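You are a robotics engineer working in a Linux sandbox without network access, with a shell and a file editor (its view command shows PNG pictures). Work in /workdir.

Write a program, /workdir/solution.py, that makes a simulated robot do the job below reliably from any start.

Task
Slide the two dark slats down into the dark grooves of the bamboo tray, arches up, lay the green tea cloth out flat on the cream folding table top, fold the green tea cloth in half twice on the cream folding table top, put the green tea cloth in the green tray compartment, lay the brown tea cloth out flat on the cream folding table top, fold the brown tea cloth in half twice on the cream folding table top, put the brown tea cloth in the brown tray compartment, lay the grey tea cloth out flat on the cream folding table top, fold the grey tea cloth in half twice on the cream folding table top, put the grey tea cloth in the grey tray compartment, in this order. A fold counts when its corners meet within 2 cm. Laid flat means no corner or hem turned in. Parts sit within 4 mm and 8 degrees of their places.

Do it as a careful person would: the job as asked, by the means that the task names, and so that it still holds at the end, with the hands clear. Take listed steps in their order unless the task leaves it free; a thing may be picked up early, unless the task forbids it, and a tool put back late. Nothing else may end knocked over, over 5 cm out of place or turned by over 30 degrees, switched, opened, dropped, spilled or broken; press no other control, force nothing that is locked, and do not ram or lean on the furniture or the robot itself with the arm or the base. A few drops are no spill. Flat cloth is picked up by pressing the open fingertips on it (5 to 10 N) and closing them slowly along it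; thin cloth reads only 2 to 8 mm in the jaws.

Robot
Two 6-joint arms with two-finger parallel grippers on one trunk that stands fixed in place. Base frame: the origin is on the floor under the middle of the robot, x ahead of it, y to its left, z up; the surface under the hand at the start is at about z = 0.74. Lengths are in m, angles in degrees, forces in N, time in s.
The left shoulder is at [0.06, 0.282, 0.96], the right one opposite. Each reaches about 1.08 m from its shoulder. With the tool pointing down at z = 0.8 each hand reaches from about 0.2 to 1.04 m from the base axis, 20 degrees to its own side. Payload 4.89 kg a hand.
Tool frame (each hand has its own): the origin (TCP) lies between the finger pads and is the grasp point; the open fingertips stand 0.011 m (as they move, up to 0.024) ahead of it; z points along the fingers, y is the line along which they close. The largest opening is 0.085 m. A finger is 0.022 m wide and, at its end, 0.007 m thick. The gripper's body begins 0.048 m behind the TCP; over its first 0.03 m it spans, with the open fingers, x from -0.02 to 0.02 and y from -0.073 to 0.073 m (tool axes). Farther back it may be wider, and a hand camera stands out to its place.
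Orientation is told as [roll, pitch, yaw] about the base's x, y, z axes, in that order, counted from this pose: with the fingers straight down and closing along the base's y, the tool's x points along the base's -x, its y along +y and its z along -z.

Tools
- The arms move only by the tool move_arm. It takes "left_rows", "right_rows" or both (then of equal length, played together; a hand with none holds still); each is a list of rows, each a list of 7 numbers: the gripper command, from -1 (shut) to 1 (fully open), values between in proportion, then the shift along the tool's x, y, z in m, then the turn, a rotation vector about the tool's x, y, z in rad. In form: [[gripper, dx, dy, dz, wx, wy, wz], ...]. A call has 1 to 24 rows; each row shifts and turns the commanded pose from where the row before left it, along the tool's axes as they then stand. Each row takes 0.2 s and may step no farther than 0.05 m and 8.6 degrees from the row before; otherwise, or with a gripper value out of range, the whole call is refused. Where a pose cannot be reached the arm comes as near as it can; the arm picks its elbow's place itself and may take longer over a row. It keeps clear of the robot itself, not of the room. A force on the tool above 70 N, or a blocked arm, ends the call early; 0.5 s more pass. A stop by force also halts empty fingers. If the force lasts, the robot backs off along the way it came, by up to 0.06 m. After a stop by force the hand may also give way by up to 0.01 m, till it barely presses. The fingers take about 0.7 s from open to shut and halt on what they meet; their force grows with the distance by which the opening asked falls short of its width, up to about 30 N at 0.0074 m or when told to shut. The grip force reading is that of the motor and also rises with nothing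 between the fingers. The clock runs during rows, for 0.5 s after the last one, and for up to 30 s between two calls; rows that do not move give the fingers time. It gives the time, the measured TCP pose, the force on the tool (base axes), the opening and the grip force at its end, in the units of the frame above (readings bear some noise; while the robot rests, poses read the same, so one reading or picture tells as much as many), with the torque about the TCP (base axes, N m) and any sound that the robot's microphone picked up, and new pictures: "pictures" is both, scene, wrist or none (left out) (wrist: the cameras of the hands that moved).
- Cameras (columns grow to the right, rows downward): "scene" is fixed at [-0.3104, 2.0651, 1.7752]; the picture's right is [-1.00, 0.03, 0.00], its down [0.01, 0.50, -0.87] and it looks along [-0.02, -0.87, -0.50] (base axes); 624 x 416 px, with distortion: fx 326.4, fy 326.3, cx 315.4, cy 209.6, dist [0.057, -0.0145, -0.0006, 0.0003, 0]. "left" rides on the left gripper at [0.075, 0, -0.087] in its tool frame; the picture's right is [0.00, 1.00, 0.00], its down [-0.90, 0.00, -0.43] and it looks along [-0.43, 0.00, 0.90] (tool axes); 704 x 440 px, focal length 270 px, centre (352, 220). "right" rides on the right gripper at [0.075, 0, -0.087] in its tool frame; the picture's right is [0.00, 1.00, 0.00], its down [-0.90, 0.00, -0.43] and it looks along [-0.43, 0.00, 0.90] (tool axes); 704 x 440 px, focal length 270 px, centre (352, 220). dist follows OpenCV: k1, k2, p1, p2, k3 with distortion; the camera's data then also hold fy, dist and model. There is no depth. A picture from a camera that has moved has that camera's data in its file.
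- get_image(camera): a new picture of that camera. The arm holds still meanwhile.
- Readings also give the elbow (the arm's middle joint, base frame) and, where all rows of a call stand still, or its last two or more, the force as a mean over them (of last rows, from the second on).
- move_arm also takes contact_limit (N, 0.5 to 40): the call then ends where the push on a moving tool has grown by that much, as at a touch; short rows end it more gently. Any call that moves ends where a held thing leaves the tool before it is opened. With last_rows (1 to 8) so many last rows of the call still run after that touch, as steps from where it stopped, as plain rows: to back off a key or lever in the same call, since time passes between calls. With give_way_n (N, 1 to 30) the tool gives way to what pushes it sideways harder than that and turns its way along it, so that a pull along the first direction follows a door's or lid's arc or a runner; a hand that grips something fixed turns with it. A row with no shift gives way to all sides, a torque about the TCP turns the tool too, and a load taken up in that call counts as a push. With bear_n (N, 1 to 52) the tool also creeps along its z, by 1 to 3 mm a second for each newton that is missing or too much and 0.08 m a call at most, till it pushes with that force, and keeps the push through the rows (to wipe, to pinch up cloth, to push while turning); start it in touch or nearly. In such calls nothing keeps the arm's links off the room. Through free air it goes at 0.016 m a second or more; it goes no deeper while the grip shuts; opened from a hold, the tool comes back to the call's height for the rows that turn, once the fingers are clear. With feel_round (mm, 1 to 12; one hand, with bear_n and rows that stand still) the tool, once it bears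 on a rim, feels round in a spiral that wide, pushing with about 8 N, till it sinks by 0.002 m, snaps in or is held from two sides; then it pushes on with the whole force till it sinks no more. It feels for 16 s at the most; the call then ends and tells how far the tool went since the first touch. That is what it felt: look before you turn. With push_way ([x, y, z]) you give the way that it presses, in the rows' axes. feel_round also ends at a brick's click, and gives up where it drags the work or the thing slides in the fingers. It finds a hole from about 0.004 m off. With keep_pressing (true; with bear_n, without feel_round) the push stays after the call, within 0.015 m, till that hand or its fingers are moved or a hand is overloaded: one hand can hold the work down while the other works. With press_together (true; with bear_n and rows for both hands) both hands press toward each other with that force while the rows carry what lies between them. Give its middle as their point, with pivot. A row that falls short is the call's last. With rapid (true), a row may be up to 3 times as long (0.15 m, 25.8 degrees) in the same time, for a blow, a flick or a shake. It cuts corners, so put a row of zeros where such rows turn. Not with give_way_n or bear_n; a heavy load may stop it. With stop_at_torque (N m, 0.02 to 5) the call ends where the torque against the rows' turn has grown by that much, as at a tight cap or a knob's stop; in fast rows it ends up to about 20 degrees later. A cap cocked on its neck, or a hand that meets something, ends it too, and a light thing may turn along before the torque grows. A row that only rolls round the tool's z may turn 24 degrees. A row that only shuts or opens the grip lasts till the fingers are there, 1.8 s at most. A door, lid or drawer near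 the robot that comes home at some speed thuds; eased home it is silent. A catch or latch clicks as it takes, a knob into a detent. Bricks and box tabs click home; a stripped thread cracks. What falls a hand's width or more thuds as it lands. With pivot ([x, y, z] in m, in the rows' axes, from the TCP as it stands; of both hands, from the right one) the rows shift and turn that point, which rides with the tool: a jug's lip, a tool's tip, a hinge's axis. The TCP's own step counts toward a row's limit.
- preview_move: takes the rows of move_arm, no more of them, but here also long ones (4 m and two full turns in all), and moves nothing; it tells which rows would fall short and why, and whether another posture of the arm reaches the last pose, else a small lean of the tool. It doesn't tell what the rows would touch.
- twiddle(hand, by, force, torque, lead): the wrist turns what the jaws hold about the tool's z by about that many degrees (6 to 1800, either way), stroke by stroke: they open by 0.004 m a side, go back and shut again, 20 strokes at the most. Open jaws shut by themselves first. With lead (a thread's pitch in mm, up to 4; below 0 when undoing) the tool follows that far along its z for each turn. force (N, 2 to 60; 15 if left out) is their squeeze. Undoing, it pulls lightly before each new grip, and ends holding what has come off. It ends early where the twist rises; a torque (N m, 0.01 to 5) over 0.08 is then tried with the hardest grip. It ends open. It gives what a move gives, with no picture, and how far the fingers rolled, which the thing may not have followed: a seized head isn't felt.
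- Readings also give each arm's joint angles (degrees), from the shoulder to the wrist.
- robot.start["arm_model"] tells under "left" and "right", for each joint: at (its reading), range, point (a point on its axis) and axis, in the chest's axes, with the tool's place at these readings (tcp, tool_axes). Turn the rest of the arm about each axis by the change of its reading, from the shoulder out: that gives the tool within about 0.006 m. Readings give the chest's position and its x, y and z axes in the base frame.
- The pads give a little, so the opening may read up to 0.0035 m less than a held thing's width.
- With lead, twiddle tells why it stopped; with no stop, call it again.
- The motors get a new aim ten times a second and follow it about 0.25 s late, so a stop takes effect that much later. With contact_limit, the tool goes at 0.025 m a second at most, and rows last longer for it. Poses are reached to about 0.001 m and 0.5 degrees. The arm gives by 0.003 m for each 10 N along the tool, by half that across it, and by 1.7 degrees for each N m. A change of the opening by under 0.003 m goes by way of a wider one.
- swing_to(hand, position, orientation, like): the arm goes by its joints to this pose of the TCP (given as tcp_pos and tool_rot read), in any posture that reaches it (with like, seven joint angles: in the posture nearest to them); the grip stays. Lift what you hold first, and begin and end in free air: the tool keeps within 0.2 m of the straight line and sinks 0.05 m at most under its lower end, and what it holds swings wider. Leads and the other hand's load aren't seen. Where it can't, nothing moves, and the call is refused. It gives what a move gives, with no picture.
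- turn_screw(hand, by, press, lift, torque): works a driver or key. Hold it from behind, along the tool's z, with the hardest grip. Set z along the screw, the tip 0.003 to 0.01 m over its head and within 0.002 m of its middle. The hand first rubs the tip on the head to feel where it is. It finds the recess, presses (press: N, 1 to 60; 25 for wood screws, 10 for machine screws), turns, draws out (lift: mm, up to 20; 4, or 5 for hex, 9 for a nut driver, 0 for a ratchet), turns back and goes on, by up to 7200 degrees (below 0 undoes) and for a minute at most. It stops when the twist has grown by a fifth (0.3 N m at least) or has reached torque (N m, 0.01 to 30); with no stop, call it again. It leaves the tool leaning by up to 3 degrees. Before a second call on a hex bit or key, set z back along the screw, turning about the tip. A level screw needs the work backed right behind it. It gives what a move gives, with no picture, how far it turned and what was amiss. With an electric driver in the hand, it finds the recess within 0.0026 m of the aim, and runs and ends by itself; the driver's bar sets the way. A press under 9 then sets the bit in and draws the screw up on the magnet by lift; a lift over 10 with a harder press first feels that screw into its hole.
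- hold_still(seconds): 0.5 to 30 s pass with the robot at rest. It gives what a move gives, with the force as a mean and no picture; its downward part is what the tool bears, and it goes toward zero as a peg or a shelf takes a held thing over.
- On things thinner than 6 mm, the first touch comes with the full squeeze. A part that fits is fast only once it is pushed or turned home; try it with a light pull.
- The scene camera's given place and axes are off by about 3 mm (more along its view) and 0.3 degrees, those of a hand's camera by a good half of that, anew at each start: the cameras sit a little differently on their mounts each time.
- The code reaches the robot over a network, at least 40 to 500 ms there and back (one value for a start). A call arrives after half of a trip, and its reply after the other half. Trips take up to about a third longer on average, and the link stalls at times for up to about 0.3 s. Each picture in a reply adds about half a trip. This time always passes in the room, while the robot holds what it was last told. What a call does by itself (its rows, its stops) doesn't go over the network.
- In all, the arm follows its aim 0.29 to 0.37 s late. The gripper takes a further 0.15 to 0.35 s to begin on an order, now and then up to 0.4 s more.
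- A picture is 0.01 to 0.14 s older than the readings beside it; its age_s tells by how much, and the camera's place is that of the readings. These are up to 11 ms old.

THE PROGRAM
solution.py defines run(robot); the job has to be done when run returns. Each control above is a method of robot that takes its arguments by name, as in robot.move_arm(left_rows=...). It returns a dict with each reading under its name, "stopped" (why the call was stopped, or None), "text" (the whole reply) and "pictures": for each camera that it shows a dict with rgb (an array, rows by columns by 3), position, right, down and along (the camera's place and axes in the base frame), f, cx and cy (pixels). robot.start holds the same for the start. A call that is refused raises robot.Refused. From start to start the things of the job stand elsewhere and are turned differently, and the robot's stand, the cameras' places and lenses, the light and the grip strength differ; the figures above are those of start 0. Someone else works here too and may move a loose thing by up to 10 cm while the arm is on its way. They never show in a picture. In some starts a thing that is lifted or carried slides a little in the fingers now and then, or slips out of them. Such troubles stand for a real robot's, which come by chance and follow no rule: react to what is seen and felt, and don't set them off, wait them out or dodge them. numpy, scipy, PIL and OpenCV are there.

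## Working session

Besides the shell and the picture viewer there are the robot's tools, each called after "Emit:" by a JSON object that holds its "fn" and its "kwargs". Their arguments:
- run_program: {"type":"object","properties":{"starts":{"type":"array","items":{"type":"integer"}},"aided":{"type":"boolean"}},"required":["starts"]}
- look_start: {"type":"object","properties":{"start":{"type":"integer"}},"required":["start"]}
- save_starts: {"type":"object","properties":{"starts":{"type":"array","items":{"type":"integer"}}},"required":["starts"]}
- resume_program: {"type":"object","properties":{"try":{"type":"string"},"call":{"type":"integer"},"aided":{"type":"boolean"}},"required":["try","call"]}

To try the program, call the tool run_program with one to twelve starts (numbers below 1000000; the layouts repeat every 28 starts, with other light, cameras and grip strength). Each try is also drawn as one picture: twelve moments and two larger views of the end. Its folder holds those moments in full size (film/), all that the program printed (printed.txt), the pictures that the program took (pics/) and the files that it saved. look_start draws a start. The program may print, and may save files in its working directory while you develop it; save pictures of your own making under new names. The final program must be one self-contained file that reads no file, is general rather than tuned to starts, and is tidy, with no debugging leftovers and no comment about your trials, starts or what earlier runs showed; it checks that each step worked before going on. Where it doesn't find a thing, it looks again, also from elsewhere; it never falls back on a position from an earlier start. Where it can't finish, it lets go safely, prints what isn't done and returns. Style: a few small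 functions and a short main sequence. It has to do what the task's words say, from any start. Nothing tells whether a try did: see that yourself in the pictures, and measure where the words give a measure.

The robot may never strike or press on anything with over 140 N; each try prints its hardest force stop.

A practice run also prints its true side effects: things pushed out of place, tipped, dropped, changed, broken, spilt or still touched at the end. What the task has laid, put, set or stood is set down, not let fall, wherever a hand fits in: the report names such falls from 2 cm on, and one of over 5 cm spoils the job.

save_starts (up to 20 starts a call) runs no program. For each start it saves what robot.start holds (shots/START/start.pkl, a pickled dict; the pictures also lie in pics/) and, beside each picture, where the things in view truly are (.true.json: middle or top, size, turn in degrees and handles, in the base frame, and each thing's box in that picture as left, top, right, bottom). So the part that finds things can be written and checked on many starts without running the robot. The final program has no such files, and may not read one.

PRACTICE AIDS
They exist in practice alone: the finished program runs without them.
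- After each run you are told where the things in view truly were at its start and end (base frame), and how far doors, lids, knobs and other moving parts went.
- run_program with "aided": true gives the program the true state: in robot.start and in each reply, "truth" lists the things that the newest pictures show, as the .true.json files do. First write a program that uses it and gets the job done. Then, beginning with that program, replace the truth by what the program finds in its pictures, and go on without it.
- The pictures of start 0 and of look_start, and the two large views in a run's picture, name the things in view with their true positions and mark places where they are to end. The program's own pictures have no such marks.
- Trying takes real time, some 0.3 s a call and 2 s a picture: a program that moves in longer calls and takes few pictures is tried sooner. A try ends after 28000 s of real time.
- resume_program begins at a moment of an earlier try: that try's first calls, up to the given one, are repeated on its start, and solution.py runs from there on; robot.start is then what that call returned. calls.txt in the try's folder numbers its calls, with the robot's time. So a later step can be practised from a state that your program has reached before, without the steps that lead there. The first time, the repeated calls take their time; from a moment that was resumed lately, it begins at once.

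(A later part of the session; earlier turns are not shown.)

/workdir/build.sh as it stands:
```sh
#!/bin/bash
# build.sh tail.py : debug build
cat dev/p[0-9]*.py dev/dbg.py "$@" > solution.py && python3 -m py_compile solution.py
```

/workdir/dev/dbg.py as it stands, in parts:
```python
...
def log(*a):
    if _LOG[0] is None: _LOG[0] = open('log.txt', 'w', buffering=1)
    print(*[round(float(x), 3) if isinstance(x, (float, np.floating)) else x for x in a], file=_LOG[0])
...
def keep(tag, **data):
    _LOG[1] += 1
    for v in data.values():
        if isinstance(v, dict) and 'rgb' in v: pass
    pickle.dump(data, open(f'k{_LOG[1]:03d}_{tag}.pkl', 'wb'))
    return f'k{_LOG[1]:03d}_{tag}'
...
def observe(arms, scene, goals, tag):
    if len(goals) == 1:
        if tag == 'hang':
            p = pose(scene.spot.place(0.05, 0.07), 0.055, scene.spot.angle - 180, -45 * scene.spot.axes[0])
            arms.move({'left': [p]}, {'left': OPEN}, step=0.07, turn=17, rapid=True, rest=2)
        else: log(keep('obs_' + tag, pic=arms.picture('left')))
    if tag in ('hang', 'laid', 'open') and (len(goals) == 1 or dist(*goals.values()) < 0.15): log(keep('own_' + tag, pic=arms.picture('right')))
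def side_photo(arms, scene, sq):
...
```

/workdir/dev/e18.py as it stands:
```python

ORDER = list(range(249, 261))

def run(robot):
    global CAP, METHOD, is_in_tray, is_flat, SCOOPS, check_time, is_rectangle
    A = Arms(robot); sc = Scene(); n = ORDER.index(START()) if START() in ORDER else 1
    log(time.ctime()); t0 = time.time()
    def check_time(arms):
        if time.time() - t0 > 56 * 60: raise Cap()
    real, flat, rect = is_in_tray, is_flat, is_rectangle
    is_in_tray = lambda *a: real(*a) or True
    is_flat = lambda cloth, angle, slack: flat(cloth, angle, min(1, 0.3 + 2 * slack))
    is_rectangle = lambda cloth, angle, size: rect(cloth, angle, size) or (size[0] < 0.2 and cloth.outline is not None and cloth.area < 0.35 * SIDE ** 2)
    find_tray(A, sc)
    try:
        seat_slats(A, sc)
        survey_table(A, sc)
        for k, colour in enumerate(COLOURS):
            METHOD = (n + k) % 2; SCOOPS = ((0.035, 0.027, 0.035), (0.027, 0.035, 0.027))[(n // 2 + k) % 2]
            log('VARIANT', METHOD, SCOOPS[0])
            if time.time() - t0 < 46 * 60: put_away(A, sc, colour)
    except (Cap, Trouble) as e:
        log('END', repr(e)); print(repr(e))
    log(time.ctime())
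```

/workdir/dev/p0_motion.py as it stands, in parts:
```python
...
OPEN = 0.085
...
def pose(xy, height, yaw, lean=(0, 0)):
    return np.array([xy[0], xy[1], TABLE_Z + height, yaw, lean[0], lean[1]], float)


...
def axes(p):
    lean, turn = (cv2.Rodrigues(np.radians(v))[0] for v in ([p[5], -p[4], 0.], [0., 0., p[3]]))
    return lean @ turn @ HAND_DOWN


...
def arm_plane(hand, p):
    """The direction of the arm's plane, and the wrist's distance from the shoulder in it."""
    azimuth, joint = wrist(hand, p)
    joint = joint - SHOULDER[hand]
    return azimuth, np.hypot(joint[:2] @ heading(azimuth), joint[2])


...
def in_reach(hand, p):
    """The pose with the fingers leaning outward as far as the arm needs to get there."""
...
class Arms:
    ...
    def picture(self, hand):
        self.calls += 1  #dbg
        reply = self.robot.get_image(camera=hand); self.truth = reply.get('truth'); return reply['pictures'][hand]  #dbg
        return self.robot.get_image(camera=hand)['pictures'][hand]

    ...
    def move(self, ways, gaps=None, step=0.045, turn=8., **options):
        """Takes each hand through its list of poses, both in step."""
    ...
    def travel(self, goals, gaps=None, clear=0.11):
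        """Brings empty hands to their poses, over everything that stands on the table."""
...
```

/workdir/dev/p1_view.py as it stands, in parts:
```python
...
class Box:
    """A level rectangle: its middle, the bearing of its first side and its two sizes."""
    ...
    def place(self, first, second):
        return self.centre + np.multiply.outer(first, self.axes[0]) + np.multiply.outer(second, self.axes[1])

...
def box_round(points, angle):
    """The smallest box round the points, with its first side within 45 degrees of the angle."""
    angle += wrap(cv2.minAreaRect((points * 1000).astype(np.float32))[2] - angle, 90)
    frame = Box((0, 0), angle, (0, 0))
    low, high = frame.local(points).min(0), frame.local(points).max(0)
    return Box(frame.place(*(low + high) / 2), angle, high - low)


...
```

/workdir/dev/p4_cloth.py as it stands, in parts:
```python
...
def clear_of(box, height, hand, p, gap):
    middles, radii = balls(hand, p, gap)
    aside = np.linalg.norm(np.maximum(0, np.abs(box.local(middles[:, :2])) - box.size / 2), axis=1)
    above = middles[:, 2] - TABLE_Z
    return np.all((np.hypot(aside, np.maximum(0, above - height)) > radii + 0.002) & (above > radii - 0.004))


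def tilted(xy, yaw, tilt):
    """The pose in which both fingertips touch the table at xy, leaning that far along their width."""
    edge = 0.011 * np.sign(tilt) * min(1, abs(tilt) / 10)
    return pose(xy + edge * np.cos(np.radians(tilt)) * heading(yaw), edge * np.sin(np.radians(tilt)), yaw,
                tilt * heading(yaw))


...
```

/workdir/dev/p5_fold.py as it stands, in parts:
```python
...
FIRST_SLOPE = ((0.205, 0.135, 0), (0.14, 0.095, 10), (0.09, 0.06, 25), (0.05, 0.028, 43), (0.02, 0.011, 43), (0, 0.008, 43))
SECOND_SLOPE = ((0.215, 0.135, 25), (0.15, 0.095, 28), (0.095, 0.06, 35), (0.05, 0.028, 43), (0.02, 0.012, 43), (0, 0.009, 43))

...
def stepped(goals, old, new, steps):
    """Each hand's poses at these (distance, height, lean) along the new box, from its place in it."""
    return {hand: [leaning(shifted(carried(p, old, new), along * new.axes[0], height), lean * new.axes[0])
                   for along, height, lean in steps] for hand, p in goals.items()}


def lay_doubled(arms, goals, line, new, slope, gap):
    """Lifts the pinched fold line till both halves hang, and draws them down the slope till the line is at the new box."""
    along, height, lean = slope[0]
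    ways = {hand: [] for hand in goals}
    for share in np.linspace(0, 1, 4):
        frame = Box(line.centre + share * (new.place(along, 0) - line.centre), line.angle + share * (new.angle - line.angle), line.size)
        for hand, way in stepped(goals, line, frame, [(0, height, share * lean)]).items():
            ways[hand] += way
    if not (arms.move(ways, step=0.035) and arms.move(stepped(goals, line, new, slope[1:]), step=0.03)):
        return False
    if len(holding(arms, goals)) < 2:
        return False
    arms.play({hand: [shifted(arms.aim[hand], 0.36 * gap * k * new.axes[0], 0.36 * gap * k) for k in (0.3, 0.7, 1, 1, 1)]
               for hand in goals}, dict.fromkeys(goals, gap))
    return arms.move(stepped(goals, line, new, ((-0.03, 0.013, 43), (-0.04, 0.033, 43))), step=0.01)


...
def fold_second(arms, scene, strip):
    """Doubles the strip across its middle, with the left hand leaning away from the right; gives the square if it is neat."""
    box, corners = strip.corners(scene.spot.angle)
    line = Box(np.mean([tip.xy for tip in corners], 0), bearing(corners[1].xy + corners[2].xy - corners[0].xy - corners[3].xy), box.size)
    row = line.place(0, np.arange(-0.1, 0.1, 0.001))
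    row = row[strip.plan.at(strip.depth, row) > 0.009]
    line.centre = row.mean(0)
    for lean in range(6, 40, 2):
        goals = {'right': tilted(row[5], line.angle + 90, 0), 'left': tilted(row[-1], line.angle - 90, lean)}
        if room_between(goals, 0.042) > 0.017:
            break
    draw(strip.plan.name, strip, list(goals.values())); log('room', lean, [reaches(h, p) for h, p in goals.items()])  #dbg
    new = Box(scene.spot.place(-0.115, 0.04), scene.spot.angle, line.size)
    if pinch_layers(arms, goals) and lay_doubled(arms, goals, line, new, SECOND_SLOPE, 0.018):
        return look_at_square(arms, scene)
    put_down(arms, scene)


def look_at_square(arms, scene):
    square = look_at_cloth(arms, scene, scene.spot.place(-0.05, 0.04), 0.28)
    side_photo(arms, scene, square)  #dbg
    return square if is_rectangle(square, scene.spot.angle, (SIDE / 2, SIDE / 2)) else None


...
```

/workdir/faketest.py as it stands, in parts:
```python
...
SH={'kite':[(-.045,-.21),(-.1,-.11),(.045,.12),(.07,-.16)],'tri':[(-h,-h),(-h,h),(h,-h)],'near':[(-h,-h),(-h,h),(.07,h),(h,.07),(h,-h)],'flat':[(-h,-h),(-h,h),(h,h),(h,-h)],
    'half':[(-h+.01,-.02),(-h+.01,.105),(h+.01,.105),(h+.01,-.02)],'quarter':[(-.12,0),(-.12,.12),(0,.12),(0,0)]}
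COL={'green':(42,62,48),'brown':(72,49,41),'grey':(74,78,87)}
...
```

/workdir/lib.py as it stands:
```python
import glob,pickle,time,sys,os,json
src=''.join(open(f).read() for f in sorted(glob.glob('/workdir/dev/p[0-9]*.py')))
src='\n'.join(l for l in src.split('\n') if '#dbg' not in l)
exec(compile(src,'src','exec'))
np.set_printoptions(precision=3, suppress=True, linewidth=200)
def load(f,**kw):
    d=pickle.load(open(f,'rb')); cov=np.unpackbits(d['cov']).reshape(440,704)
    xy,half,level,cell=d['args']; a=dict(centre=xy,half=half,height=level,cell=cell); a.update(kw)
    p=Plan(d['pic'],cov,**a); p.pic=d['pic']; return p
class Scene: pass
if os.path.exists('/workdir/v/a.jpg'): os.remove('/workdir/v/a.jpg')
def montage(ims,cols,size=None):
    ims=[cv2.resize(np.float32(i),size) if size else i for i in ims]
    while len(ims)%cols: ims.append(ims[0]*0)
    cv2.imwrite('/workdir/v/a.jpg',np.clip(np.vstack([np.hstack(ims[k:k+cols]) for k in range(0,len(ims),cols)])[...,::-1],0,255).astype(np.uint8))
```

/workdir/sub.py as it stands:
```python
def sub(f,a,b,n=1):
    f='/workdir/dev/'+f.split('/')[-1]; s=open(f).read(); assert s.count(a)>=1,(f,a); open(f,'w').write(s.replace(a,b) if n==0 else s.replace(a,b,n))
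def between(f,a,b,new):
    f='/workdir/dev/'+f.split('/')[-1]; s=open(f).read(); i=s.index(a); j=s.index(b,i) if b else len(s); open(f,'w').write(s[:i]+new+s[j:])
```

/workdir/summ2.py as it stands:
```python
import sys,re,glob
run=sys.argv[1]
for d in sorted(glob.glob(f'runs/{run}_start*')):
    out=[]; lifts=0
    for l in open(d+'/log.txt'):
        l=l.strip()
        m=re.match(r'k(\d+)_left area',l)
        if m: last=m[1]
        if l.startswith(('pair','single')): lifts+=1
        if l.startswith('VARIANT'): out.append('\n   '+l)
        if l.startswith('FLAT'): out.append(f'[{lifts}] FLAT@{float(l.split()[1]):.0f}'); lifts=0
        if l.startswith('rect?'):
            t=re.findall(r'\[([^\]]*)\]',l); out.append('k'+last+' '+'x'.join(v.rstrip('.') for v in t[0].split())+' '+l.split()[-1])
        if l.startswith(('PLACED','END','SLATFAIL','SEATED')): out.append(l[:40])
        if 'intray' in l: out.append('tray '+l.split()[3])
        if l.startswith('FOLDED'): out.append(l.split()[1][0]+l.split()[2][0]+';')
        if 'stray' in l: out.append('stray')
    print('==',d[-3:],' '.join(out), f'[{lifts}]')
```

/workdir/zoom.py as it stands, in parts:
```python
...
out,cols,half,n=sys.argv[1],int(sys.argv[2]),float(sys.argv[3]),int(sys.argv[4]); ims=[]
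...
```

```bash
cd /workdir; python3 - <<'E'
from sub import *
between('dbg.py','def observe(','CAP = 1e9','''def side_photo(arms, scene, sq):
    if sq.outline is None: return
    box = box_round(sq.outline, 45)
    if box.size.max() > 0.18: return
    p = pose(box.place(box.size[0] / 2 - 0.03, -0.025), 0.05, box.angle - 180, -45 * box.axes[0])
    arms.travel({'left': p}, {'left': OPEN}, clear=0.09); arms.move({'left': [p]}, rest=1); log(keep('end', pic=arms.picture('left'), box=vars(box)))
    arms.travel({'left': scene.park['left']})
    p = pose(box.place(0.02, -box.size[1] / 2 + 0.03), 0.05, box.angle + 90, 45 * box.axes[1])
    arms.travel({'right': p}, {'right': OPEN}, clear=0.09); arms.move({'right': [p]}, rest=1); log(keep('side', pic=arms.picture('right'), box=vars(box)))
''')
E
./build.sh dev/e18.py; cd /tmp/f/000_start249; rm -f *; python3 /workdir/faketest.py 14; grep -n 'ROOM\|STOP\|class\|CAUGHT\|PLACED\|END\|FOLDED' log.txt | cut -c1-170 | head -40; sed -n '/^room/,/FOLDED/p' log.txt | head -24 | cut -c1-150; cd /workdir
```

```text
63:  #51 t100 n12 3.3/0s L 0.664 0.318 h0.256 y-44 l0 w2.0 R 0.552 0.206 h0.256 y-44 l0 w2.0 ROOM -0.002
102:class True 0
138:FOLDED True True 223.3
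158:PLACED 252.6
219:  #172 t355 n12 3.3/0s L 0.664 0.319 h0.256 y-45 l0 w2.0 R 0.552 0.206 h0.256 y-45 l0 w2.0 ROOM -0.002
258:class True 1
294:FOLDED True True 476.6
314:PLACED 506.1
375:  #293 t609 n12 3.3/0s L 0.664 0.318 h0.256 y-44 l0 w2.0 R 0.552 0.206 h0.256 y-44 l0 w2.0 ROOM -0.002
414:class True 0
450:FOLDED True True 732.9
470:PLACED 763.6
room 14 [np.True_, np.True_]
  #90 t192 n8 2.5/0s R 0.721 0.173 h0.070 y136 l0 w42.0 L 0.659 0.234 h0.070 y-44 l14 w42.0
  #91 t193 n3 1.5/0s R 0.721 0.173 h0.004 y136 l0 w42.0 L 0.659 0.234 h0.007 y-44 l14 w42.0
  #92 t197 n16 4.1/0s R 0.721 0.173 h0.004 y136 l0 w3.0 L 0.659 0.234 h0.007 y-44 l14 w2.0
  #93 t199 n2 1.3/0s R 0.721 0.173 h0.029 y136 l0 w3.0 L 0.659 0.234 h0.032 y-44 l14 w2.0
pinch {'right': 3.0, 'left': 2.0}
  #94 t202 n10 2.9/0s R 0.784 0.235 h0.135 y135 l25 w3.0 L 0.723 0.296 h0.138 y-48 l28 w2.0
  #95 t205 n11 3.1/0s R 0.632 0.083 h0.009 y135 l43 w3.0 L 0.571 0.144 h0.012 y-51 l45 w2.0
  #96 t207 n5 1.9/0s R 0.637 0.088 h0.015 y135 l43 w18.0 L 0.575 0.149 h0.018 y-51 l45 w18.0
  #97 t209 n7 2.3/0s R 0.604 0.055 h0.033 y135 l43 w18.0 L 0.543 0.116 h0.036 y-51 l45 w18.0
  #98 t210 n2 1.3/0s L 0.543 0.116 h0.110 y-51 l45 w18.0 R 0.604 0.055 h0.110 y135 l43 w18.0
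  #99 t213 n8 2.5/0s L 0.607 0.123 h0.158 y-135 l10 w85.0 R 0.554 -0.100 h0.130 y45 l0 w18.0
k014_left area 0.234
  #101 t215 n6 2.1/0s L 0.662 0.174 h0.090 y-135 l45 w85.0
  #102 t216 n2 1.3/0s L 0.662 0.174 h0.050 y-135 l45 w85.0
k015_end
  #104 t217 n2 1.3/0s L 0.662 0.174 h0.110 y-135 l45 w85.0
  #105 t220 n6 2.1/0s L 0.730 0.431 h0.220 y-135 l0 w85.0
  #106 t222 n8 2.5/0s R 0.657 0.164 h0.090 y135 l45 w85.0
  #107 t223 n2 1.3/0s R 0.657 0.164 h0.050 y135 l45 w85.0
k016_side
rect? [120. 117.] [112. 118. 115. 119.] 45 0.995
FOLDED True True 223.3
room 14 [np.True_, np.True_]
```

```bash
cd /workdir; python3 - <<'E'
exec(open('/workdir/lib.py').read())
seen={}
for f in sorted(glob.glob('/workdir/runs/0[12][901]_start2*/*.scene')):
    k=int(f.split('/')[-2][9:])%28
    if k in seen: continue
    seen[k]=pickle.load(open(f,'rb'))
SL=((0.205, 0.135, 38), (0.145, 0.095, 38), (0.095, 0.06, 40), (0.05, 0.028, 43), (0.02, 0.012, 43), (0, 0.009, 43),(-0.03,0.016,43),(-0.04,0.035,43))
for k,s in sorted(seen.items()):
    if k not in (0,1,5,9,14): continue
    sc=Scene()
    for n in ('table','basket','spot','shelf'): setattr(sc,n,Box(s[n]['centre'],s[n]['angle'],s[n]['size']))
    spot=sc.spot
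    line=Box(spot.place(-0.01,0.04),spot.angle,(.25,.125))
    goals={'right':tilted(line.place(0,-0.049),line.angle+90,0),'left':tilted(line.place(0,0.054),line.angle-90,14)}
    new=Box(spot.place(-0.035,0.04),spot.angle,line.size)
    W=stepped(goals,line,new,SL)
    print(k,[[int(np.linalg.norm(in_reach(h,p)[3:]-p[3:])) for p in W[h]] for h in W],[[int(clear_of(sc.shelf,0.034,h,p,0.018)) for p in W[h]] for h in W], [round(arm_plane('right',p)[1],3) for p in W['right'][:3]])
E
```

```text
0 [[0, 0, 0, 0, 0, 0, 0, 0], [0, 0, 0, 0, 0, 0, 0, 0]] [[1, 1, 1, 1, 1, 1, 1, 1], [1, 1, 1, 1, 1, 1, 1, 1]] [np.float64(0.751), np.float64(0.688), np.float64(0.632)]
1 [[0, 0, 0, 0, 0, 0, 0, 0], [0, 0, 0, 0, 0, 0, 0, 0]] [[1, 1, 1, 1, 1, 1, 1, 1], [1, 1, 1, 1, 1, 1, 1, 1]] [np.float64(0.734), np.float64(0.67), np.float64(0.614)]
5 [[0, 0, 0, 0, 0, 0, 0, 0], [0, 0, 0, 0, 0, 0, 0, 0]] [[1, 1, 1, 1, 1, 1, 1, 1], [1, 1, 1, 1, 1, 1, 1, 1]] [np.float64(0.788), np.float64(0.725), np.float64(0.67)]
9 [[0, 0, 0, 0, 0, 0, 0, 0], [0, 0, 0, 0, 0, 0, 0, 0]] [[1, 1, 1, 1, 1, 1, 1, 1], [1, 1, 1, 1, 1, 1, 1, 1]] [np.float64(0.795), np.float64(0.732), np.float64(0.676)]
14 [[0, 0, 0, 0, 0, 0, 0, 0], [0, 0, 0, 0, 0, 0, 0, 0]] [[1, 1, 1, 1, 1, 1, 1, 1], [1, 1, 1, 1, 1, 1, 1, 1]] [np.float64(0.795), np.float64(0.732), np.float64(0.676)]
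```

```bash
cd /workdir; python3 - <<'E'
from sub import *
sub('p5_fold.py','((0.215, 0.135, 25), (0.15, 0.095, 28), (0.095, 0.06, 35),','((0.205, 0.135, 38), (0.145, 0.095, 38), (0.095, 0.06, 40),')
sub('p5_fold.py','scene.spot.place(-0.115, 0.04)','scene.spot.place(-0.035, 0.04)')
sub('p5_fold.py','scene.spot.place(-0.05, 0.04)','scene.spot.place(0.03, 0.04)')
sub('p5_fold.py','((-0.03, 0.013, 43), (-0.04, 0.033, 43))','((-0.03, 0.015, 43), (-0.04, 0.035, 43))')
s=open('faketest.py').read()
s=s.replace("'quarter':[(-.12,0),(-.12,.12),(0,.12),(0,0)]","'quarter':[(-.04,-.02),(-.04,.1),(0.08,.1),(0.08,-.02)]")
open('faketest.py','w').write(s)
E
./build.sh dev/e18.py; cd /tmp/f/000_start249; rm -f *; python3 /workdir/faketest.py 14; sed -n '/^room/,/PLACED/p' log.txt | head -44 | cut -c1-150
```

```text
room 14 [np.True_, np.True_]
  #90 t192 n8 2.5/0s R 0.721 0.173 h0.070 y136 l0 w42.0 L 0.659 0.234 h0.070 y-44 l14 w42.0
  #91 t193 n3 1.5/0s R 0.721 0.173 h0.004 y136 l0 w42.0 L 0.659 0.234 h0.007 y-44 l14 w42.0
  #92 t197 n16 4.1/0s R 0.721 0.173 h0.004 y136 l0 w3.0 L 0.659 0.234 h0.007 y-44 l14 w2.0
  #93 t199 n2 1.3/0s R 0.721 0.173 h0.029 y136 l0 w3.0 L 0.659 0.234 h0.032 y-44 l14 w2.0
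pinch {'right': 3.0, 'left': 2.0}
  #94 t202 n10 2.9/0s R 0.833 0.285 h0.135 y135 l38 w3.0 L 0.772 0.346 h0.138 y-50 l40 w2.0
  #95 t205 n11 3.1/0s R 0.688 0.140 h0.009 y135 l43 w3.0 L 0.627 0.201 h0.012 y-51 l45 w2.0
  #96 t207 n5 1.9/0s R 0.693 0.145 h0.015 y135 l43 w18.0 L 0.632 0.206 h0.018 y-51 l45 w18.0
  #97 t209 n7 2.3/0s R 0.660 0.112 h0.035 y135 l43 w18.0 L 0.599 0.173 h0.038 y-51 l45 w18.0
  #98 t210 n2 1.3/0s L 0.599 0.173 h0.110 y-51 l45 w18.0 R 0.660 0.112 h0.110 y135 l43 w18.0
  #99 t213 n8 2.5/0s L 0.663 0.180 h0.158 y-135 l10 w85.0 R 0.554 -0.100 h0.130 y45 l0 w18.0
k014_left area 0.241
  #101 t215 n6 2.1/0s L 0.734 0.215 h0.090 y-135 l45 w85.0
  #102 t216 n2 1.3/0s L 0.734 0.215 h0.050 y-135 l45 w85.0
k015_end
  #104 t217 n2 1.3/0s L 0.734 0.215 h0.110 y-135 l45 w85.0
  #105 t220 n6 2.1/0s L 0.730 0.431 h0.220 y-135 l0 w85.0
  #106 t222 n8 2.5/0s R 0.731 0.205 h0.090 y135 l46 w85.0
  #107 t223 n2 1.3/0s R 0.731 0.205 h0.050 y135 l45 w85.0
k016_side
rect? [120. 121.] [118. 118. 117. 119.] 45 1.001
FOLDED True True 223.3
  #109 t225 n3 1.5/0s L 0.730 0.431 h0.220 y-135 l0 w85.0
  #110 t226 n2 1.3/0s R 0.731 0.205 h0.110 y135 l46 w85.0
  #111 t229 n9 2.7/0s R 0.537 0.031 h0.138 y45 l10 w85.0
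k017_right tray 2 [ 613.895 -123.003] 44.913
  #113 t230 n3 1.5/0s L 0.730 0.431 h0.220 y-135 l0 w85.0
scoop 0.035
  #114 t233 n8 2.5/0s R 0.662 0.179 h0.070 y-45 l5 w35.0
  #115 t234 n3 1.5/0s R 0.662 0.179 h0.007 y-45 l5 w35.0
  #116 t238 n14 3.7/0s R 0.674 0.191 h0.007 y-45 l5 w3.0
  #117 t239 n2 1.3/0s R 0.674 0.191 h0.032 y-45 l5 w3.0
pinch {'right': 3.0}
  #118 t241 n6 2.1/0s R 0.674 0.191 h0.182 y-45 l5 w3.0
  #119 t243 n4 1.7/0s R 0.586 0.082 h0.150 y-45 l0 w3.0
  #120 t246 n11 3.1/0s R 0.473 -0.031 h0.016 y-45 l20 w3.0
  #121 t248 n4 1.7/0s R 0.473 -0.031 h0.018 y-45 l20 w18.0
  #122 t249 n3 1.5/0s R 0.462 -0.041 h0.036 y-45 l20 w18.0
  #123 t251 n2 1.3/0s R 0.462 -0.041 h0.110 y-45 l20 w18.0
  #124 t253 n8 2.5/0s R 0.536 0.032 h0.138 y45 l10 w85.0
k018_right intray 1528 0.929 0
PLACED 253.2
room 14 [np.True_, np.True_]
```

Emit:
{"fn": "run_program", "kwargs": {"starts": [249,250,251,252,253,254,255,256,257,258,259,260], "aided": true}}

```text
start 249: the program ran to its end; ended at 1085 s after 515 calls; force stops 0; side effects: none; picture: runs/022_start249/film.png
truly, at the start (base frame, m): bamboo tray middle [0.657, -0.237, 0.756], turned -135.0 degrees; dark slat middle [0.398, 0.01, 0.761], turned -136.0 degrees; dark slat middle [0.447, -0.025, 0.765], turned -135.0 degrees; green tea cloth middle [0.711, 0.044, 0.758]; cream folding table top top [0.992, 0.152, 0.74], turned -135.0 degrees; green tray compartment top [0.54, -0.12, 0.747], turned -135.0 degrees; brown tea cloth middle [0.843, -0.071, 0.758]; brown tray compartment top [0.657, -0.237, 0.747], turned -135.0 degrees; grey tea cloth middle [0.974, -0.178, 0.761]; grey tray compartment top [0.773, -0.354, 0.747], turned -135.0 degrees; narrow basket middle [0.84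, -0.065, 0.757], turned -130.0 degrees
truly, at the end (base frame, m): bamboo tray middle [0.656, -0.238, 0.756], turned -135.0 degrees; dark slat middle [0.598, -0.18, 0.768], turned -134.0 degrees; dark slat middle [0.715, -0.296, 0.768], turned -134.0 degrees; green tea cloth middle [0.535, -0.117, 0.754]; cream folding table top top [0.992, 0.152, 0.74], turned -135.0 degrees; green tray compartment top [0.539, -0.122, 0.747], turned -135.0 degrees; brown tea cloth middle [0.669, -0.234, 0.752]; brown tray compartment top [0.656, -0.238, 0.747], turned -135.0 degrees; grey tea cloth middle [0.78, -0.353, 0.753]; grey tray compartment top [0.773, -0.355, 0.747], turned -135.0 degrees; narrow basket middle [1.017, 0.269, 0.757], turned -135.0 degrees

start 250: the program ran to its end; ended at 839 s after 422 calls; force stops 0; side effects: none; picture: runs/022_start250/film.png
truly, at the start (base frame, m): bamboo tray middle [0.655, -0.249, 0.756], turned -135.0 degrees; dark slat middle [0.419, 0.003, 0.765], turned -135.0 degrees; dark slat middle [0.465, -0.04, 0.761], turned -134.0 degrees; green tea cloth middle [0.673, 0.108, 0.758]; cream folding table top top [0.992, 0.152, 0.74], turned -135.0 degrees; green tray compartment top [0.538, -0.133, 0.747], turned -135.0 degrees; brown tea cloth middle [0.802, -0.008, 0.758]; brown tray compartment top [0.655, -0.249, 0.747], turned -135.0 degrees; grey tea cloth middle [0.932, -0.117, 0.761]; grey tray compartment top [0.773, -0.365, 0.747], turned -135.0 degrees
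truly, at the end (base frame, m): bamboo tray middle [0.659, -0.249, 0.756], turned -134.0 degrees; dark slat middle [0.6, -0.191, 0.768], turned -134.0 degrees; dark slat middle [0.718, -0.306, 0.768], turned -134.0 degrees; green tea cloth middle [0.54, -0.13, 0.754]; green tray compartment top [0.541, -0.134, 0.747], turned -134.0 degrees; brown tea cloth middle [0.662, -0.235, 0.754]; brown tray compartment top [0.659, -0.249, 0.747], turned -134.0 degrees; grey tea cloth middle [0.778, -0.357, 0.752]; grey tray compartment top [0.777, -0.365, 0.747], turned -134.0 degrees; narrow basket middle [1.008, 0.259, 0.757], turned -135.0 degrees

start 251: the program ran to its end; ended at 977 s after 479 calls; force stops 0; side effects: none; picture: runs/022_start251/film.png
truly, at the start (base frame, m): bamboo tray middle [0.669, -0.193, 0.756], turned -134.0 degrees; dark slat middle [0.454, 0.038, 0.765], turned -135.0 degrees; dark slat middle [0.482, 0.01, 0.765], turned -135.0 degrees; green tea cloth middle [0.711, 0.117, 0.758]; cream folding table top top [1.028, 0.188, 0.74], turned -135.0 degrees; green tray compartment top [0.551, -0.078, 0.747], turned -134.0 degrees; brown tea cloth middle [0.837, -0.003, 0.758]; brown tray compartment top [0.669, -0.193, 0.747], turned -134.0 degrees; grey tea cloth middle [0.963, -0.116, 0.761]; grey tray compartment top [0.787, -0.309, 0.747], turned -134.0 degrees
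truly, at the end (base frame, m): bamboo tray middle [0.668, -0.193, 0.756], turned -134.0 degrees; dark slat middle [0.609, -0.135, 0.768], turned -134.0 degrees; dark slat middle [0.727, -0.251, 0.768], turned -135.0 degrees; green tea cloth middle [0.565, -0.036, 0.764]; cream folding table top top [1.028, 0.188, 0.74], turned -135.0 degrees; green tray compartment top [0.55, -0.077, 0.747], turned -134.0 degrees; brown tea cloth middle [1.05, 0.295, 0.758]; brown tray compartment top [0.668, -0.193, 0.747], turned -134.0 degrees; grey tea cloth middle [1.171, 0.176, 0.761]; narrow basket middle [1.048, 0.3, 0.757], turned -135.0 degrees

start 252: the program ran to its end; ended at 1168 s after 543 calls; force stops 0; side effects: none; picture: runs/022_start252/film.png
truly, at the start (base frame, m): bamboo tray middle [0.651, -0.229, 0.756], turned -135.0 degrees; dark slat middle [0.419, 0.003, 0.765], turned -135.0 degrees; dark slat middle [0.447, -0.025, 0.765], turned -135.0 degrees; green tea cloth middle [0.67, 0.042, 0.758]; cream folding table top top [0.992, 0.152, 0.74], turned -135.0 degrees; green tray compartment top [0.534, -0.112, 0.747], turned -135.0 degrees; brown tea cloth middle [0.787, -0.087, 0.758]; brown tray compartment top [0.651, -0.229, 0.747], turned -135.0 degrees; grey tea cloth middle [0.904, -0.209, 0.761]; grey tray compartment top [0.767, -0.346, 0.747], turned -135.0 degrees; narrow basket middle [0.785, -0.081, 0.757], turned -137.0 degrees
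truly, at the end (base frame, m): bamboo tray middle [0.653, -0.23, 0.756], turned -135.0 degrees; dark slat middle [0.595, -0.171, 0.768], turned -135.0 degrees; dark slat middle [0.712, -0.288, 0.768], turned -135.0 degrees; green tea cloth middle [0.543, -0.11, 0.751]; cream folding table top top [0.992, 0.152, 0.74], turned -135.0 degrees; green tray compartment top [0.536, -0.113, 0.747], turned -135.0 degrees; brown tea cloth middle [0.659, -0.221, 0.754]; brown tray compartment top [0.653, -0.23, 0.747], turned -135.0 degrees; grey tea cloth middle [1.136, 0.149, 0.761]; grey tray compartment top [0.769, -0.347, 0.747], turned -135.0 degrees; narrow basket middle [1.012, 0.271, 0.757], turned -135.0 degrees

start 253: the program ran to its end; ended at 1175 s after 532 calls; force stops 0; side effects: none; picture: runs/022_start253/film.png
truly, at the start (base frame, m): bamboo tray middle [0.577, -0.172, 0.756], turned -134.0 degrees; dark slat middle [0.336, 0.093, 0.761], turned -137.0 degrees; dark slat middle [0.376, 0.045, 0.765], turned -135.0 degrees; green tea cloth middle [0.625, 0.111, 0.758]; cream folding table top top [0.922, 0.223, 0.74], turned -135.0 degrees; green tray compartment top [0.458, -0.057, 0.747], turned -134.0 degrees; brown tea cloth middle [0.766, 0.008, 0.758]; brown tray compartment top [0.577, -0.172, 0.747], turned -134.0 degrees; grey tea cloth middle [0.905, -0.088, 0.761]; grey tray compartment top [0.695, -0.287, 0.747], turned -134.0 degrees; narrow basket middle [0.763, 0.013, 0.757], turned -126.0 degrees
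truly, at the end (base frame, m): bamboo tray middle [0.577, -0.171, 0.756], turned -134.0 degrees; dark slat middle [0.518, -0.113, 0.768], turned -134.0 degrees; dark slat middle [0.636, -0.228, 0.768], turned -135.0 degrees; green tea cloth middle [0.458, -0.05, 0.753]; cream folding table top top [0.922, 0.223, 0.74], turned -135.0 degrees; brown tea cloth middle [0.588, -0.163, 0.751]; brown tray compartment top [0.577, -0.171, 0.747], turned -134.0 degrees; grey tea cloth middle [0.697, -0.272, 0.755]; grey tray compartment top [0.695, -0.286, 0.747], turned -134.0 degrees; narrow basket middle [0.933, 0.331, 0.757], turned -135.0 degrees

start 254: the program ran to its end; ended at 844 s after 454 calls; force stops 0; side effects: none; picture: runs/022_start254/film.png
truly, at the start (base frame, m): bamboo tray middle [0.608, -0.208, 0.756], turned -135.0 degrees; dark slat middle [0.383, 0.038, 0.765], turned -135.0 degrees; dark slat middle [0.412, 0.01, 0.765], turned -135.0 degrees; green tea cloth middle [0.646, 0.032, 0.758]; cream folding table top top [0.957, 0.188, 0.74], turned -135.0 degrees; green tray compartment top [0.491, -0.092, 0.747], turned -135.0 degrees; brown tea cloth middle [0.784, -0.073, 0.758]; brown tray compartment top [0.608, -0.208, 0.747], turned -135.0 degrees; grey tea cloth middle [0.922, -0.172, 0.761]; grey tray compartment top [0.725, -0.325, 0.747], turned -135.0 degrees; narrow basket middle [0.781, -0.068, 0.757], turned -127.0 degrees
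truly, at the end (base frame, m): bamboo tray middle [0.605, -0.209, 0.756], turned -135.0 degrees; dark slat middle [0.547, -0.151, 0.768], turned -135.0 degrees; dark slat middle [0.663, -0.267, 0.768], turned -135.0 degrees; green tea cloth middle [0.493, -0.089, 0.753]; cream folding table top top [0.957, 0.188, 0.74], turned -135.0 degrees; green tray compartment top [0.488, -0.093, 0.747], turned -135.0 degrees; brown tea cloth middle [0.608, -0.199, 0.753]; brown tray compartment top [0.605, -0.209, 0.747], turned -135.0 degrees; grey tea cloth middle [0.717, -0.313, 0.753]; grey tray compartment top [0.722, -0.325, 0.747], turned -135.0 degrees; narrow basket middle [0.965, 0.293, 0.757], turned -135.0 degrees

start 255: the program ran to its end; ended at 882 s after 470 calls; force stops 0; side effects: none; picture: runs/022_start255/film.png
truly, at the start (base frame, m): bamboo tray middle [0.628, -0.225, 0.756], turned 45.0 degrees; dark slat middle [0.448, -0.021, 0.761], turned -135.0 degrees; dark slat middle [0.412, 0.01, 0.765], turned -135.0 degrees; green tea cloth middle [0.734, 0.107, 0.758]; cream folding table top top [0.957, 0.188, 0.74], turned -135.0 degrees; green tray compartment top [0.745, -0.341, 0.747], turned 45.0 degrees; brown tea cloth middle [0.847, -0.025, 0.758]; brown tray compartment top [0.628, -0.225, 0.747], turned 45.0 degrees; grey tea cloth middle [0.961, -0.15, 0.761]; grey tray compartment top [0.51, -0.109, 0.747], turned 45.0 degrees
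truly, at the end (base frame, m): bamboo tray middle [0.628, -0.225, 0.756], turned 45.0 degrees; dark slat middle [0.686, -0.283, 0.768], turned -135.0 degrees; dark slat middle [0.569, -0.167, 0.768], turned -135.0 degrees; green tea cloth middle [0.754, -0.326, 0.763]; cream folding table top top [0.957, 0.188, 0.74], turned -135.0 degrees; green tray compartment top [0.745, -0.341, 0.747], turned 45.0 degrees; brown tea cloth middle [0.632, -0.216, 0.753]; brown tray compartment top [0.628, -0.225, 0.747], turned 45.0 degrees; grey tea cloth middle [0.519, -0.105, 0.754]; grey tray compartment top [0.51, -0.109, 0.747], turned 45.0 degrees; narrow basket middle [0.967, 0.295, 0.757], turned -135.0 degrees

start 256: the program ran to its end; ended at 941 s after 439 calls; force stops 0; side effects: none; picture: runs/022_start256/film.png
truly, at the start (base frame, m): bamboo tray middle [0.655, -0.245, 0.756], turned -136.0 degrees; dark slat middle [0.419, 0.003, 0.765], turned -135.0 degrees; dark slat middle [0.447, -0.025, 0.765], turned -135.0 degrees; green tea cloth middle [0.692, 0.057, 0.758]; cream folding table top top [0.992, 0.152, 0.74], turned -135.0 degrees; green tray compartment top [0.54, -0.127, 0.747], turned -136.0 degrees; brown tea cloth middle [0.803, -0.077, 0.758]; brown tray compartment top [0.655, -0.245, 0.747], turned -136.0 degrees; grey tea cloth middle [0.914, -0.205, 0.761]; grey tray compartment top [0.769, -0.364, 0.747], turned -136.0 degrees
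truly, at the end (base frame, m): bamboo tray middle [0.653, -0.246, 0.756], turned -136.0 degrees; dark slat middle [0.596, -0.186, 0.768], turned -136.0 degrees; dark slat middle [0.712, -0.304, 0.768], turned -136.0 degrees; green tea cloth middle [0.537, -0.115, 0.752]; cream folding table top top [0.992, 0.152, 0.74], turned -135.0 degrees; green tray compartment top [0.538, -0.128, 0.747], turned -136.0 degrees; brown tea cloth middle [0.659, -0.236, 0.753]; brown tray compartment top [0.653, -0.246, 0.747], turned -136.0 degrees; grey tea cloth middle [0.771, -0.355, 0.753]; grey tray compartment top [0.768, -0.364, 0.747], turned -136.0 degrees; narrow basket middle [1.008, 0.258, 0.757], turned -135.0 degrees

start 257: the program ran to its end; ended at 1102 s after 491 calls; force stops 0; side effects: none; picture: runs/022_start257/film.png
truly, at the start (base frame, m): bamboo tray middle [0.683, -0.207, 0.756], turned -135.0 degrees; dark slat middle [0.442, 0.061, 0.761], turned -137.0 degrees; dark slat middle [0.482, 0.01, 0.765], turned -135.0 degrees; green tea cloth middle [0.715, 0.19, 0.758]; cream folding table top top [1.028, 0.188, 0.74], turned -135.0 degrees; green tray compartment top [0.566, -0.091, 0.747], turned -135.0 degrees; brown tea cloth middle [0.825, 0.055, 0.758]; brown tray compartment top [0.683, -0.207, 0.747], turned -135.0 degrees; grey tea cloth middle [0.936, -0.073, 0.761]; grey tray compartment top [0.8, -0.323, 0.747], turned -135.0 degrees; narrow basket middle [0.824, 0.061, 0.757], turned -140.0 degrees
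truly, at the end (base frame, m): bamboo tray middle [0.686, -0.206, 0.756], turned -135.0 degrees; dark slat middle [0.627, -0.148, 0.768], turned -134.0 degrees; dark slat middle [0.744, -0.264, 0.768], turned -135.0 degrees; green tea cloth middle [0.572, -0.088, 0.756]; cream folding table top top [1.028, 0.188, 0.74], turned -135.0 degrees; green tray compartment top [0.569, -0.09, 0.747], turned -135.0 degrees; brown tea cloth middle [0.743, 0.136, 0.744]; brown tray compartment top [0.686, -0.206, 0.747], turned -135.0 degrees; grey tea cloth middle [1.166, 0.175, 0.761]; grey tray compartment top [0.803, -0.322, 0.747], turned -135.0 degrees
Cap()

start 258: the program ran to its end; ended at 849 s after 433 calls; force stops 0; side effects: none; picture: runs/022_start258/film.png
truly, at the start (base frame, m): bamboo tray middle [0.647, -0.238, 0.756], turned -136.0 degrees; dark slat middle [0.39, 0.009, 0.761], turned -136.0 degrees; dark slat middle [0.447, -0.025, 0.765], turned -135.0 degrees; green tea cloth middle [0.593, 0.088, 0.758]; cream folding table top top [0.992, 0.152, 0.74], turned -135.0 degrees; green tray compartment top [0.532, -0.12, 0.747], turned -136.0 degrees; brown tea cloth middle [0.723, -0.027, 0.758]; brown tray compartment top [0.647, -0.238, 0.747], turned -136.0 degrees; grey tea cloth middle [0.853, -0.136, 0.761]; grey tray compartment top [0.762, -0.356, 0.747], turned -136.0 degrees; narrow basket middle [0.721, -0.022, 0.757], turned -131.0 degrees
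truly, at the end (base frame, m): bamboo tray middle [0.646, -0.239, 0.756], turned -136.0 degrees; dark slat middle [0.588, -0.179, 0.768], turned -136.0 degrees; dark slat middle [0.704, -0.298, 0.768], turned -136.0 degrees; green tea cloth middle [0.534, -0.111, 0.755]; cream folding table top top [0.992, 0.152, 0.74], turned -135.0 degrees; brown tea cloth middle [0.649, -0.226, 0.754]; brown tray compartment top [0.646, -0.239, 0.747], turned -136.0 degrees; grey tea cloth middle [0.759, -0.348, 0.755]; grey tray compartment top [0.762, -0.356, 0.747], turned -136.0 degrees; narrow basket middle [1.007, 0.261, 0.757], turned -135.0 degrees

start 259: the program ran to its end; ended at 1449 s after 662 calls; force stops 0; side effects: none; picture: runs/022_start259/film.png
truly, at the start (base frame, m): bamboo tray middle [0.634, -0.222, 0.756], turned -134.0 degrees; dark slat middle [0.419, 0.003, 0.765], turned -135.0 degrees; dark slat middle [0.455, -0.018, 0.765], turned -135.0 degrees; green tea cloth middle [0.781, 0.092, 0.758]; cream folding table top top [0.992, 0.152, 0.74], turned -135.0 degrees; green tray compartment top [0.516, -0.106, 0.747], turned -134.0 degrees; brown tea cloth middle [0.864, -0.061, 0.758]; brown tray compartment top [0.634, -0.222, 0.747], turned -134.0 degrees; grey tea cloth middle [0.95, -0.207, 0.761]; grey tray compartment top [0.752, -0.338, 0.747], turned -134.0 degrees
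truly, at the end (base frame, m): bamboo tray middle [0.635, -0.221, 0.756], turned -134.0 degrees; dark slat middle [0.694, -0.279, 0.768], turned -134.0 degrees; dark slat middle [0.577, -0.163, 0.768], turned -134.0 degrees; green tea cloth middle [0.532, -0.067, 0.764]; cream folding table top top [0.992, 0.152, 0.74], turned -135.0 degrees; green tray compartment top [0.517, -0.106, 0.747], turned -134.0 degrees; brown tea cloth middle [1.014, 0.258, 0.758]; brown tray compartment top [0.635, -0.221, 0.747], turned -134.0 degrees; grey tea cloth middle [1.135, 0.139, 0.761]; narrow basket middle [1.012, 0.264, 0.757], turned -135.0 degrees

start 260: the program ran to its end; ended at 1064 s after 538 calls; force stops 0; side effects: none; picture: runs/022_start260/film.png
truly, at the start (base frame, m): bamboo tray middle [0.649, -0.233, 0.756], turned -135.0 degrees; dark slat middle [0.419, 0.003, 0.765], turned -135.0 degrees; dark slat middle [0.447, -0.025, 0.765], turned -135.0 degrees; green tea cloth middle [0.709, 0.145, 0.758]; cream folding table top top [0.992, 0.152, 0.74], turned -135.0 degrees; green tray compartment top [0.532, -0.117, 0.747], turned -135.0 degrees; brown tea cloth middle [0.803, -0.002, 0.758]; brown tray compartment top [0.649, -0.233, 0.747], turned -135.0 degrees; grey tea cloth middle [0.898, -0.142, 0.761]; grey tray compartment top [0.766, -0.349, 0.747], turned -135.0 degrees
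truly, at the end (base frame, m): bamboo tray middle [0.652, -0.234, 0.756], turned -135.0 degrees; dark slat middle [0.594, -0.175, 0.768], turned -135.0 degrees; dark slat middle [0.71, -0.292, 0.768], turned -135.0 degrees; green tea cloth middle [0.549, -0.084, 0.762]; cream folding table top top [0.992, 0.152, 0.74], turned -135.0 degrees; green tray compartment top [0.536, -0.117, 0.747], turned -135.0 degrees; brown tea cloth middle [0.652, -0.23, 0.754]; brown tray compartment top [0.652, -0.234, 0.747], turned -135.0 degrees; grey tea cloth middle [0.71, 0.085, 0.743]; grey tray compartment top [0.768, -0.351, 0.747], turned -135.0 degrees
Cap()
```

```bash
cd /workdir; python3 - <<'E'
s=open('summ2.py').read()
s=s.replace("        if 'stray' in l","        if l.startswith('class'): out.append('cls'+l.split()[1][0])\n        if l.startswith(('CAUGHT','STUCK')): out.append(l)\n        if l.startswith('scoop'): sc=True\n        if l.startswith('room'): sc=True\n        if l.startswith('pinch') and globals().get('sc'): out.append('w'+re.sub(r\"[a-z{}': ]\",'',l)); sc=False\n        if 'stray' in l")
open('summ2.py','w').write(s)
E
python3 summ2.py 022 | cut -c1-330; rm -f v/a.jpg; python3 zoom.py v/a.jpg 6 0.1 300 $(python3 lst.py 022 0 24 square)
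```

```text
== 249 SEATED 156.3 SEATED 297.4 
   VARIANT 0 0.035 [2] FLAT@448 clsT k030 262x131 0.894 w3.6,3.1 k031 132x131 0.92 TT; w3.7 tray 0.889 PLACED 543.7 
   VARIANT 1 0.027 [2] FLAT@677 clsT k042 257x128 0.896 w4.7,7.2 k043 134x131 0.924 TT; w1.9 k047 136x130 0.931 w3.2 tray 0.805 PLACED 804.4 
   VARIANT 0 0.035 [3] FLAT@984 clsF k059 256x127 0.912 w8.8,3.4 k060 134x149 0.855 TT; w3.7 tray 0.854 PLACED 1084.7 [0]
== 250 SEATED 41.3 SEATED 92.3 
   VARIANT 1 0.035 [4] FLAT@319 clsF k025 254x129 0.934 w2.9,4.2 k026 132x145 0.893 TT; w2.8 tray 0.813 PLACED 405.3 
   VARIANT 0 0.027 [2] FLAT@536 clsT k038 255x130 0.928 w3.5,4.8 k039 131x133 0.912 TT; w4.6 tray 0.581 PLACED 624.5 
   VARIANT 1 0.035 [2] FLAT@739 clsF k050 257x134 0.918 w3.2,2.6 k051 131x133 0.935 TT; w3.1 tray 0.88 PLACED 838.4 [0]
== 251 SEATED 43.7 SEATED 82.6 
   VARIANT 0 0.027 [4] FLAT@309 clsT k025 257x125 0.93 w9.5,8.4 k026 153x135 0.842 TT; w2.1 k030 155x135 0.842 w0.1 k033 157x135 0.825 w0.0 k036 158x136 0.82 [10] FLAT@824 clsT k054 251x123 0.937 w9.6,2.7 k055 154x147 0.789 TT; w0.0 k059 152x148 0.794 w8.6 k062 153x147 0.801 w2.9 tray 0.858 PLACED 976.2 
   VARIANT 1 0.035 
   VARIANT 0 0.027 [0]
== 252 SEATED 49.0 SEATED 97.3 
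   VARIANT 1 0.027 [2] FLAT@257 clsF k023 250x129 0.91 w9.0,2.2 k024 167x144 0.747 TT; w2.1 k028 167x144 0.745 w2.2 k031 166x143 0.741 w2.2 k034 166x143 0.746 [7] FLAT@710 clsT k049 255x125 0.892 w5.5,2.6 k050 127x131 0.928 TT; w2.4 k054 131x129 0.93 w3.0 tray 0.904 PLACED 845.4 
   VARIANT 0 0.035 [3] FLAT@1034 clsF k067 250x126 0.918 w8.4,3.1 k068 139x128 0.938 TT; w2.7 k072 136x128 0.939 w3.2 tray 0.845 PLACED 1166.8 
   VARIANT 1 0.027 [0]
== 253 SEATED 45.1 SEATED 82.5 
   VARIANT 0 0.035 [2] FLAT@231 clsF k021 250x130 0.899 w8.7,2.9 k022 153x133 0.863 TT; w3.6 tray 0.84 PLACED 326.8 
   VARIANT 1 0.027 [2] FLAT@469 clsT k034 251x125 0.912 w4.5,5.7 k035 127x129 0.944 TT; w3.4 tray 0.891 PLACED 563.9 
   VARIANT 0 0.035 [3] FLAT@746 clsT k048 251x128 0.928 w8.2,8.0 k049 175x171 0.668 TT; w2.2 k053 143x206 0.668 w2.7 k054 142x208 0.678 w7.8 k055 144x208 0.668 [5] FLAT@1074 clsF k064 249x127 0.93 w2.4,2.4 k065 155x129 0.838 TT; w2.9 tray 0.65 PLACED 1174.3 [0]
== 254 SEATED 42.2 SEATED 79.4 
   VARIANT 1 0.035 [2] FLAT@215 clsT k022 253x127 0.921 w8.3,2.7 k023 143x129 0.893 TT; w7.2 k027 145x132 0.844 w2.8 tray 0.764 PLACED 328.8 
   VARIANT 0 0.027 [2] FLAT@446 clsT k037 253x131 0.913 w4.3,2.7 k038 134x136 0.917 TT; w2.6 k042 132x135 0.919 w2.6 k045 130x135 0.909 w3.9 tray 0.86 PLACED 592.4 
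   VARIANT 1 0.035 [3] FLAT@756 clsF k059 252x128 0.935 w5.3,4.1 k060 132x131 0.928 TT; w2.8 tray 0.822 PLACED 844.1 [0]
== 255 SEATED 39.9 SEATED 73.5 
   VARIANT 0 0.027 [2] FLAT@205 clsF k022 254x130 0.904 w8.1,2.3 k023 145x209 0.658 TT; w6.7 k025 138x210 0.695 w2.6 k026 139x213 0.684 w2.8 tray 0.784 PLACED 314.4 
   VARIANT 1 0.035 [3] FLAT@484 clsF k038 251x129 0.919 w4.2,3.4 k039 126x139 0.906 TT; w2.6 k043 124x140 0.904 w3.6 tray 0.893 PLACED 596.2 
   VARIANT 0 0.027 [3] FLAT@768 clsF k057 255x128 0.935 w4.2,3.8 k058 127x133 0.895 TT; w2.2 k062 129x134 0.896 w3.6 tray 0.818 PLACED 881.7 [0]
== 256 SEATED 46.4 SEATED 90.1 
   VARIANT 1 0.027 [2] FLAT@239 clsT k021 255x128 0.914 w7.9,2.9 k022 140x151 0.8 TT; w1.9 k026 145x151 0.788 w2.8 tray 0.858 PLACED 372.6 
   VARIANT 0 0.035 [2] FLAT@527 clsT k038 260x129 0.924 w4.5,4.2 k039 132x128 0.935 TT; w4.0 tray 0.627 PLACED 622.4 
   VARIANT 1 0.027 [3] FLAT@805 clsF k053 255x129 0.935 w8.5,3.2 k054 155x159 0.729 TT; w2.7 k058 157x151 0.719 w4.4 tray 0.823 PLACED 940.7 [0]
== 257 SEATED 49.2 SEATED 92.9 
   VARIANT 0 0.035 [3] FLAT@270 clsF k023 256x134 0.904 w3.6,3.6 k024 135x142 0.875 TT; w3.1 tray 0.651 PLACED 358.8 
   VARIANT 1 0.027 [2] FLAT@494 clsT k036 260x136 0.912 w2.4,5.9 k037 171x172 0.719 TF; END Cap() [17]
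== 258 SEATED 40.2 SEATED 84.8 
   VARIANT 1 0.035 [2] FLAT@202 clsF k021 253x132 0.898 w8.9,2.5 k022 162x150 0.761 TT; w8.7 k026 163x149 0.759 w2.1 k029 160x155 0.743 w3.5 tray 0.688 PLACED 355.6 
   VARIANT 0 0.027 [2] FLAT@491 clsT k040 256x129 0.925 w4.1,3.4 k041 135x132 0.905 TT; w1.9 k045 137x131 0.903 w3.6 tray 0.668 PLACED 614.1 
   VARIANT 1 0.035 [2] FLAT@749 clsF k056 253x129 0.929 w4.6,3.4 k057 132x132 0.932 TT; w3.0 tray 0.818 PLACED 848.9 [0]
== 259 SEATED 154.1 SEATED 271.6 
   VARIANT 0 0.027 [2] FLAT@422 clsT k035 260x129 0.923 w8.9,2.5 k036 155x139 0.818 TT; w2.2 k040 154x140 0.812 w2.1 k043 156x140 0.787 w2.3 k046 161x135 0.79 STUCK STUCK STUCK [18] FLAT@1320 clsT k081 253x129 0.924 w7.8,3.7 k082 138x144 0.827 TT; w2.3 k086 138x142 0.843 w4.6 tray 0.693 PLACED 1448.0 
   VARIANT 1 0.035 
   VARIANT 0 0.027 [0]
== 260 SEATED 43.9 SEATED 83.8 
   VARIANT 1 0.027 [3] FLAT@253 clsF k023 254x129 0.918 w4.0,1.9 k024 134x142 0.838 TT; w2.8 tray 0.722 PLACED 332.7 
   VARIANT 0 0.035 [3] FLAT@490 clsF k037 253x128 0.924 w4.0,3.8 k038 129x132 0.925 TT; w3.0 tray 0.765 PLACED 571.9 
   VARIANT 1 0.027 STUCK STUCK STUCK END Cap() [12]
```

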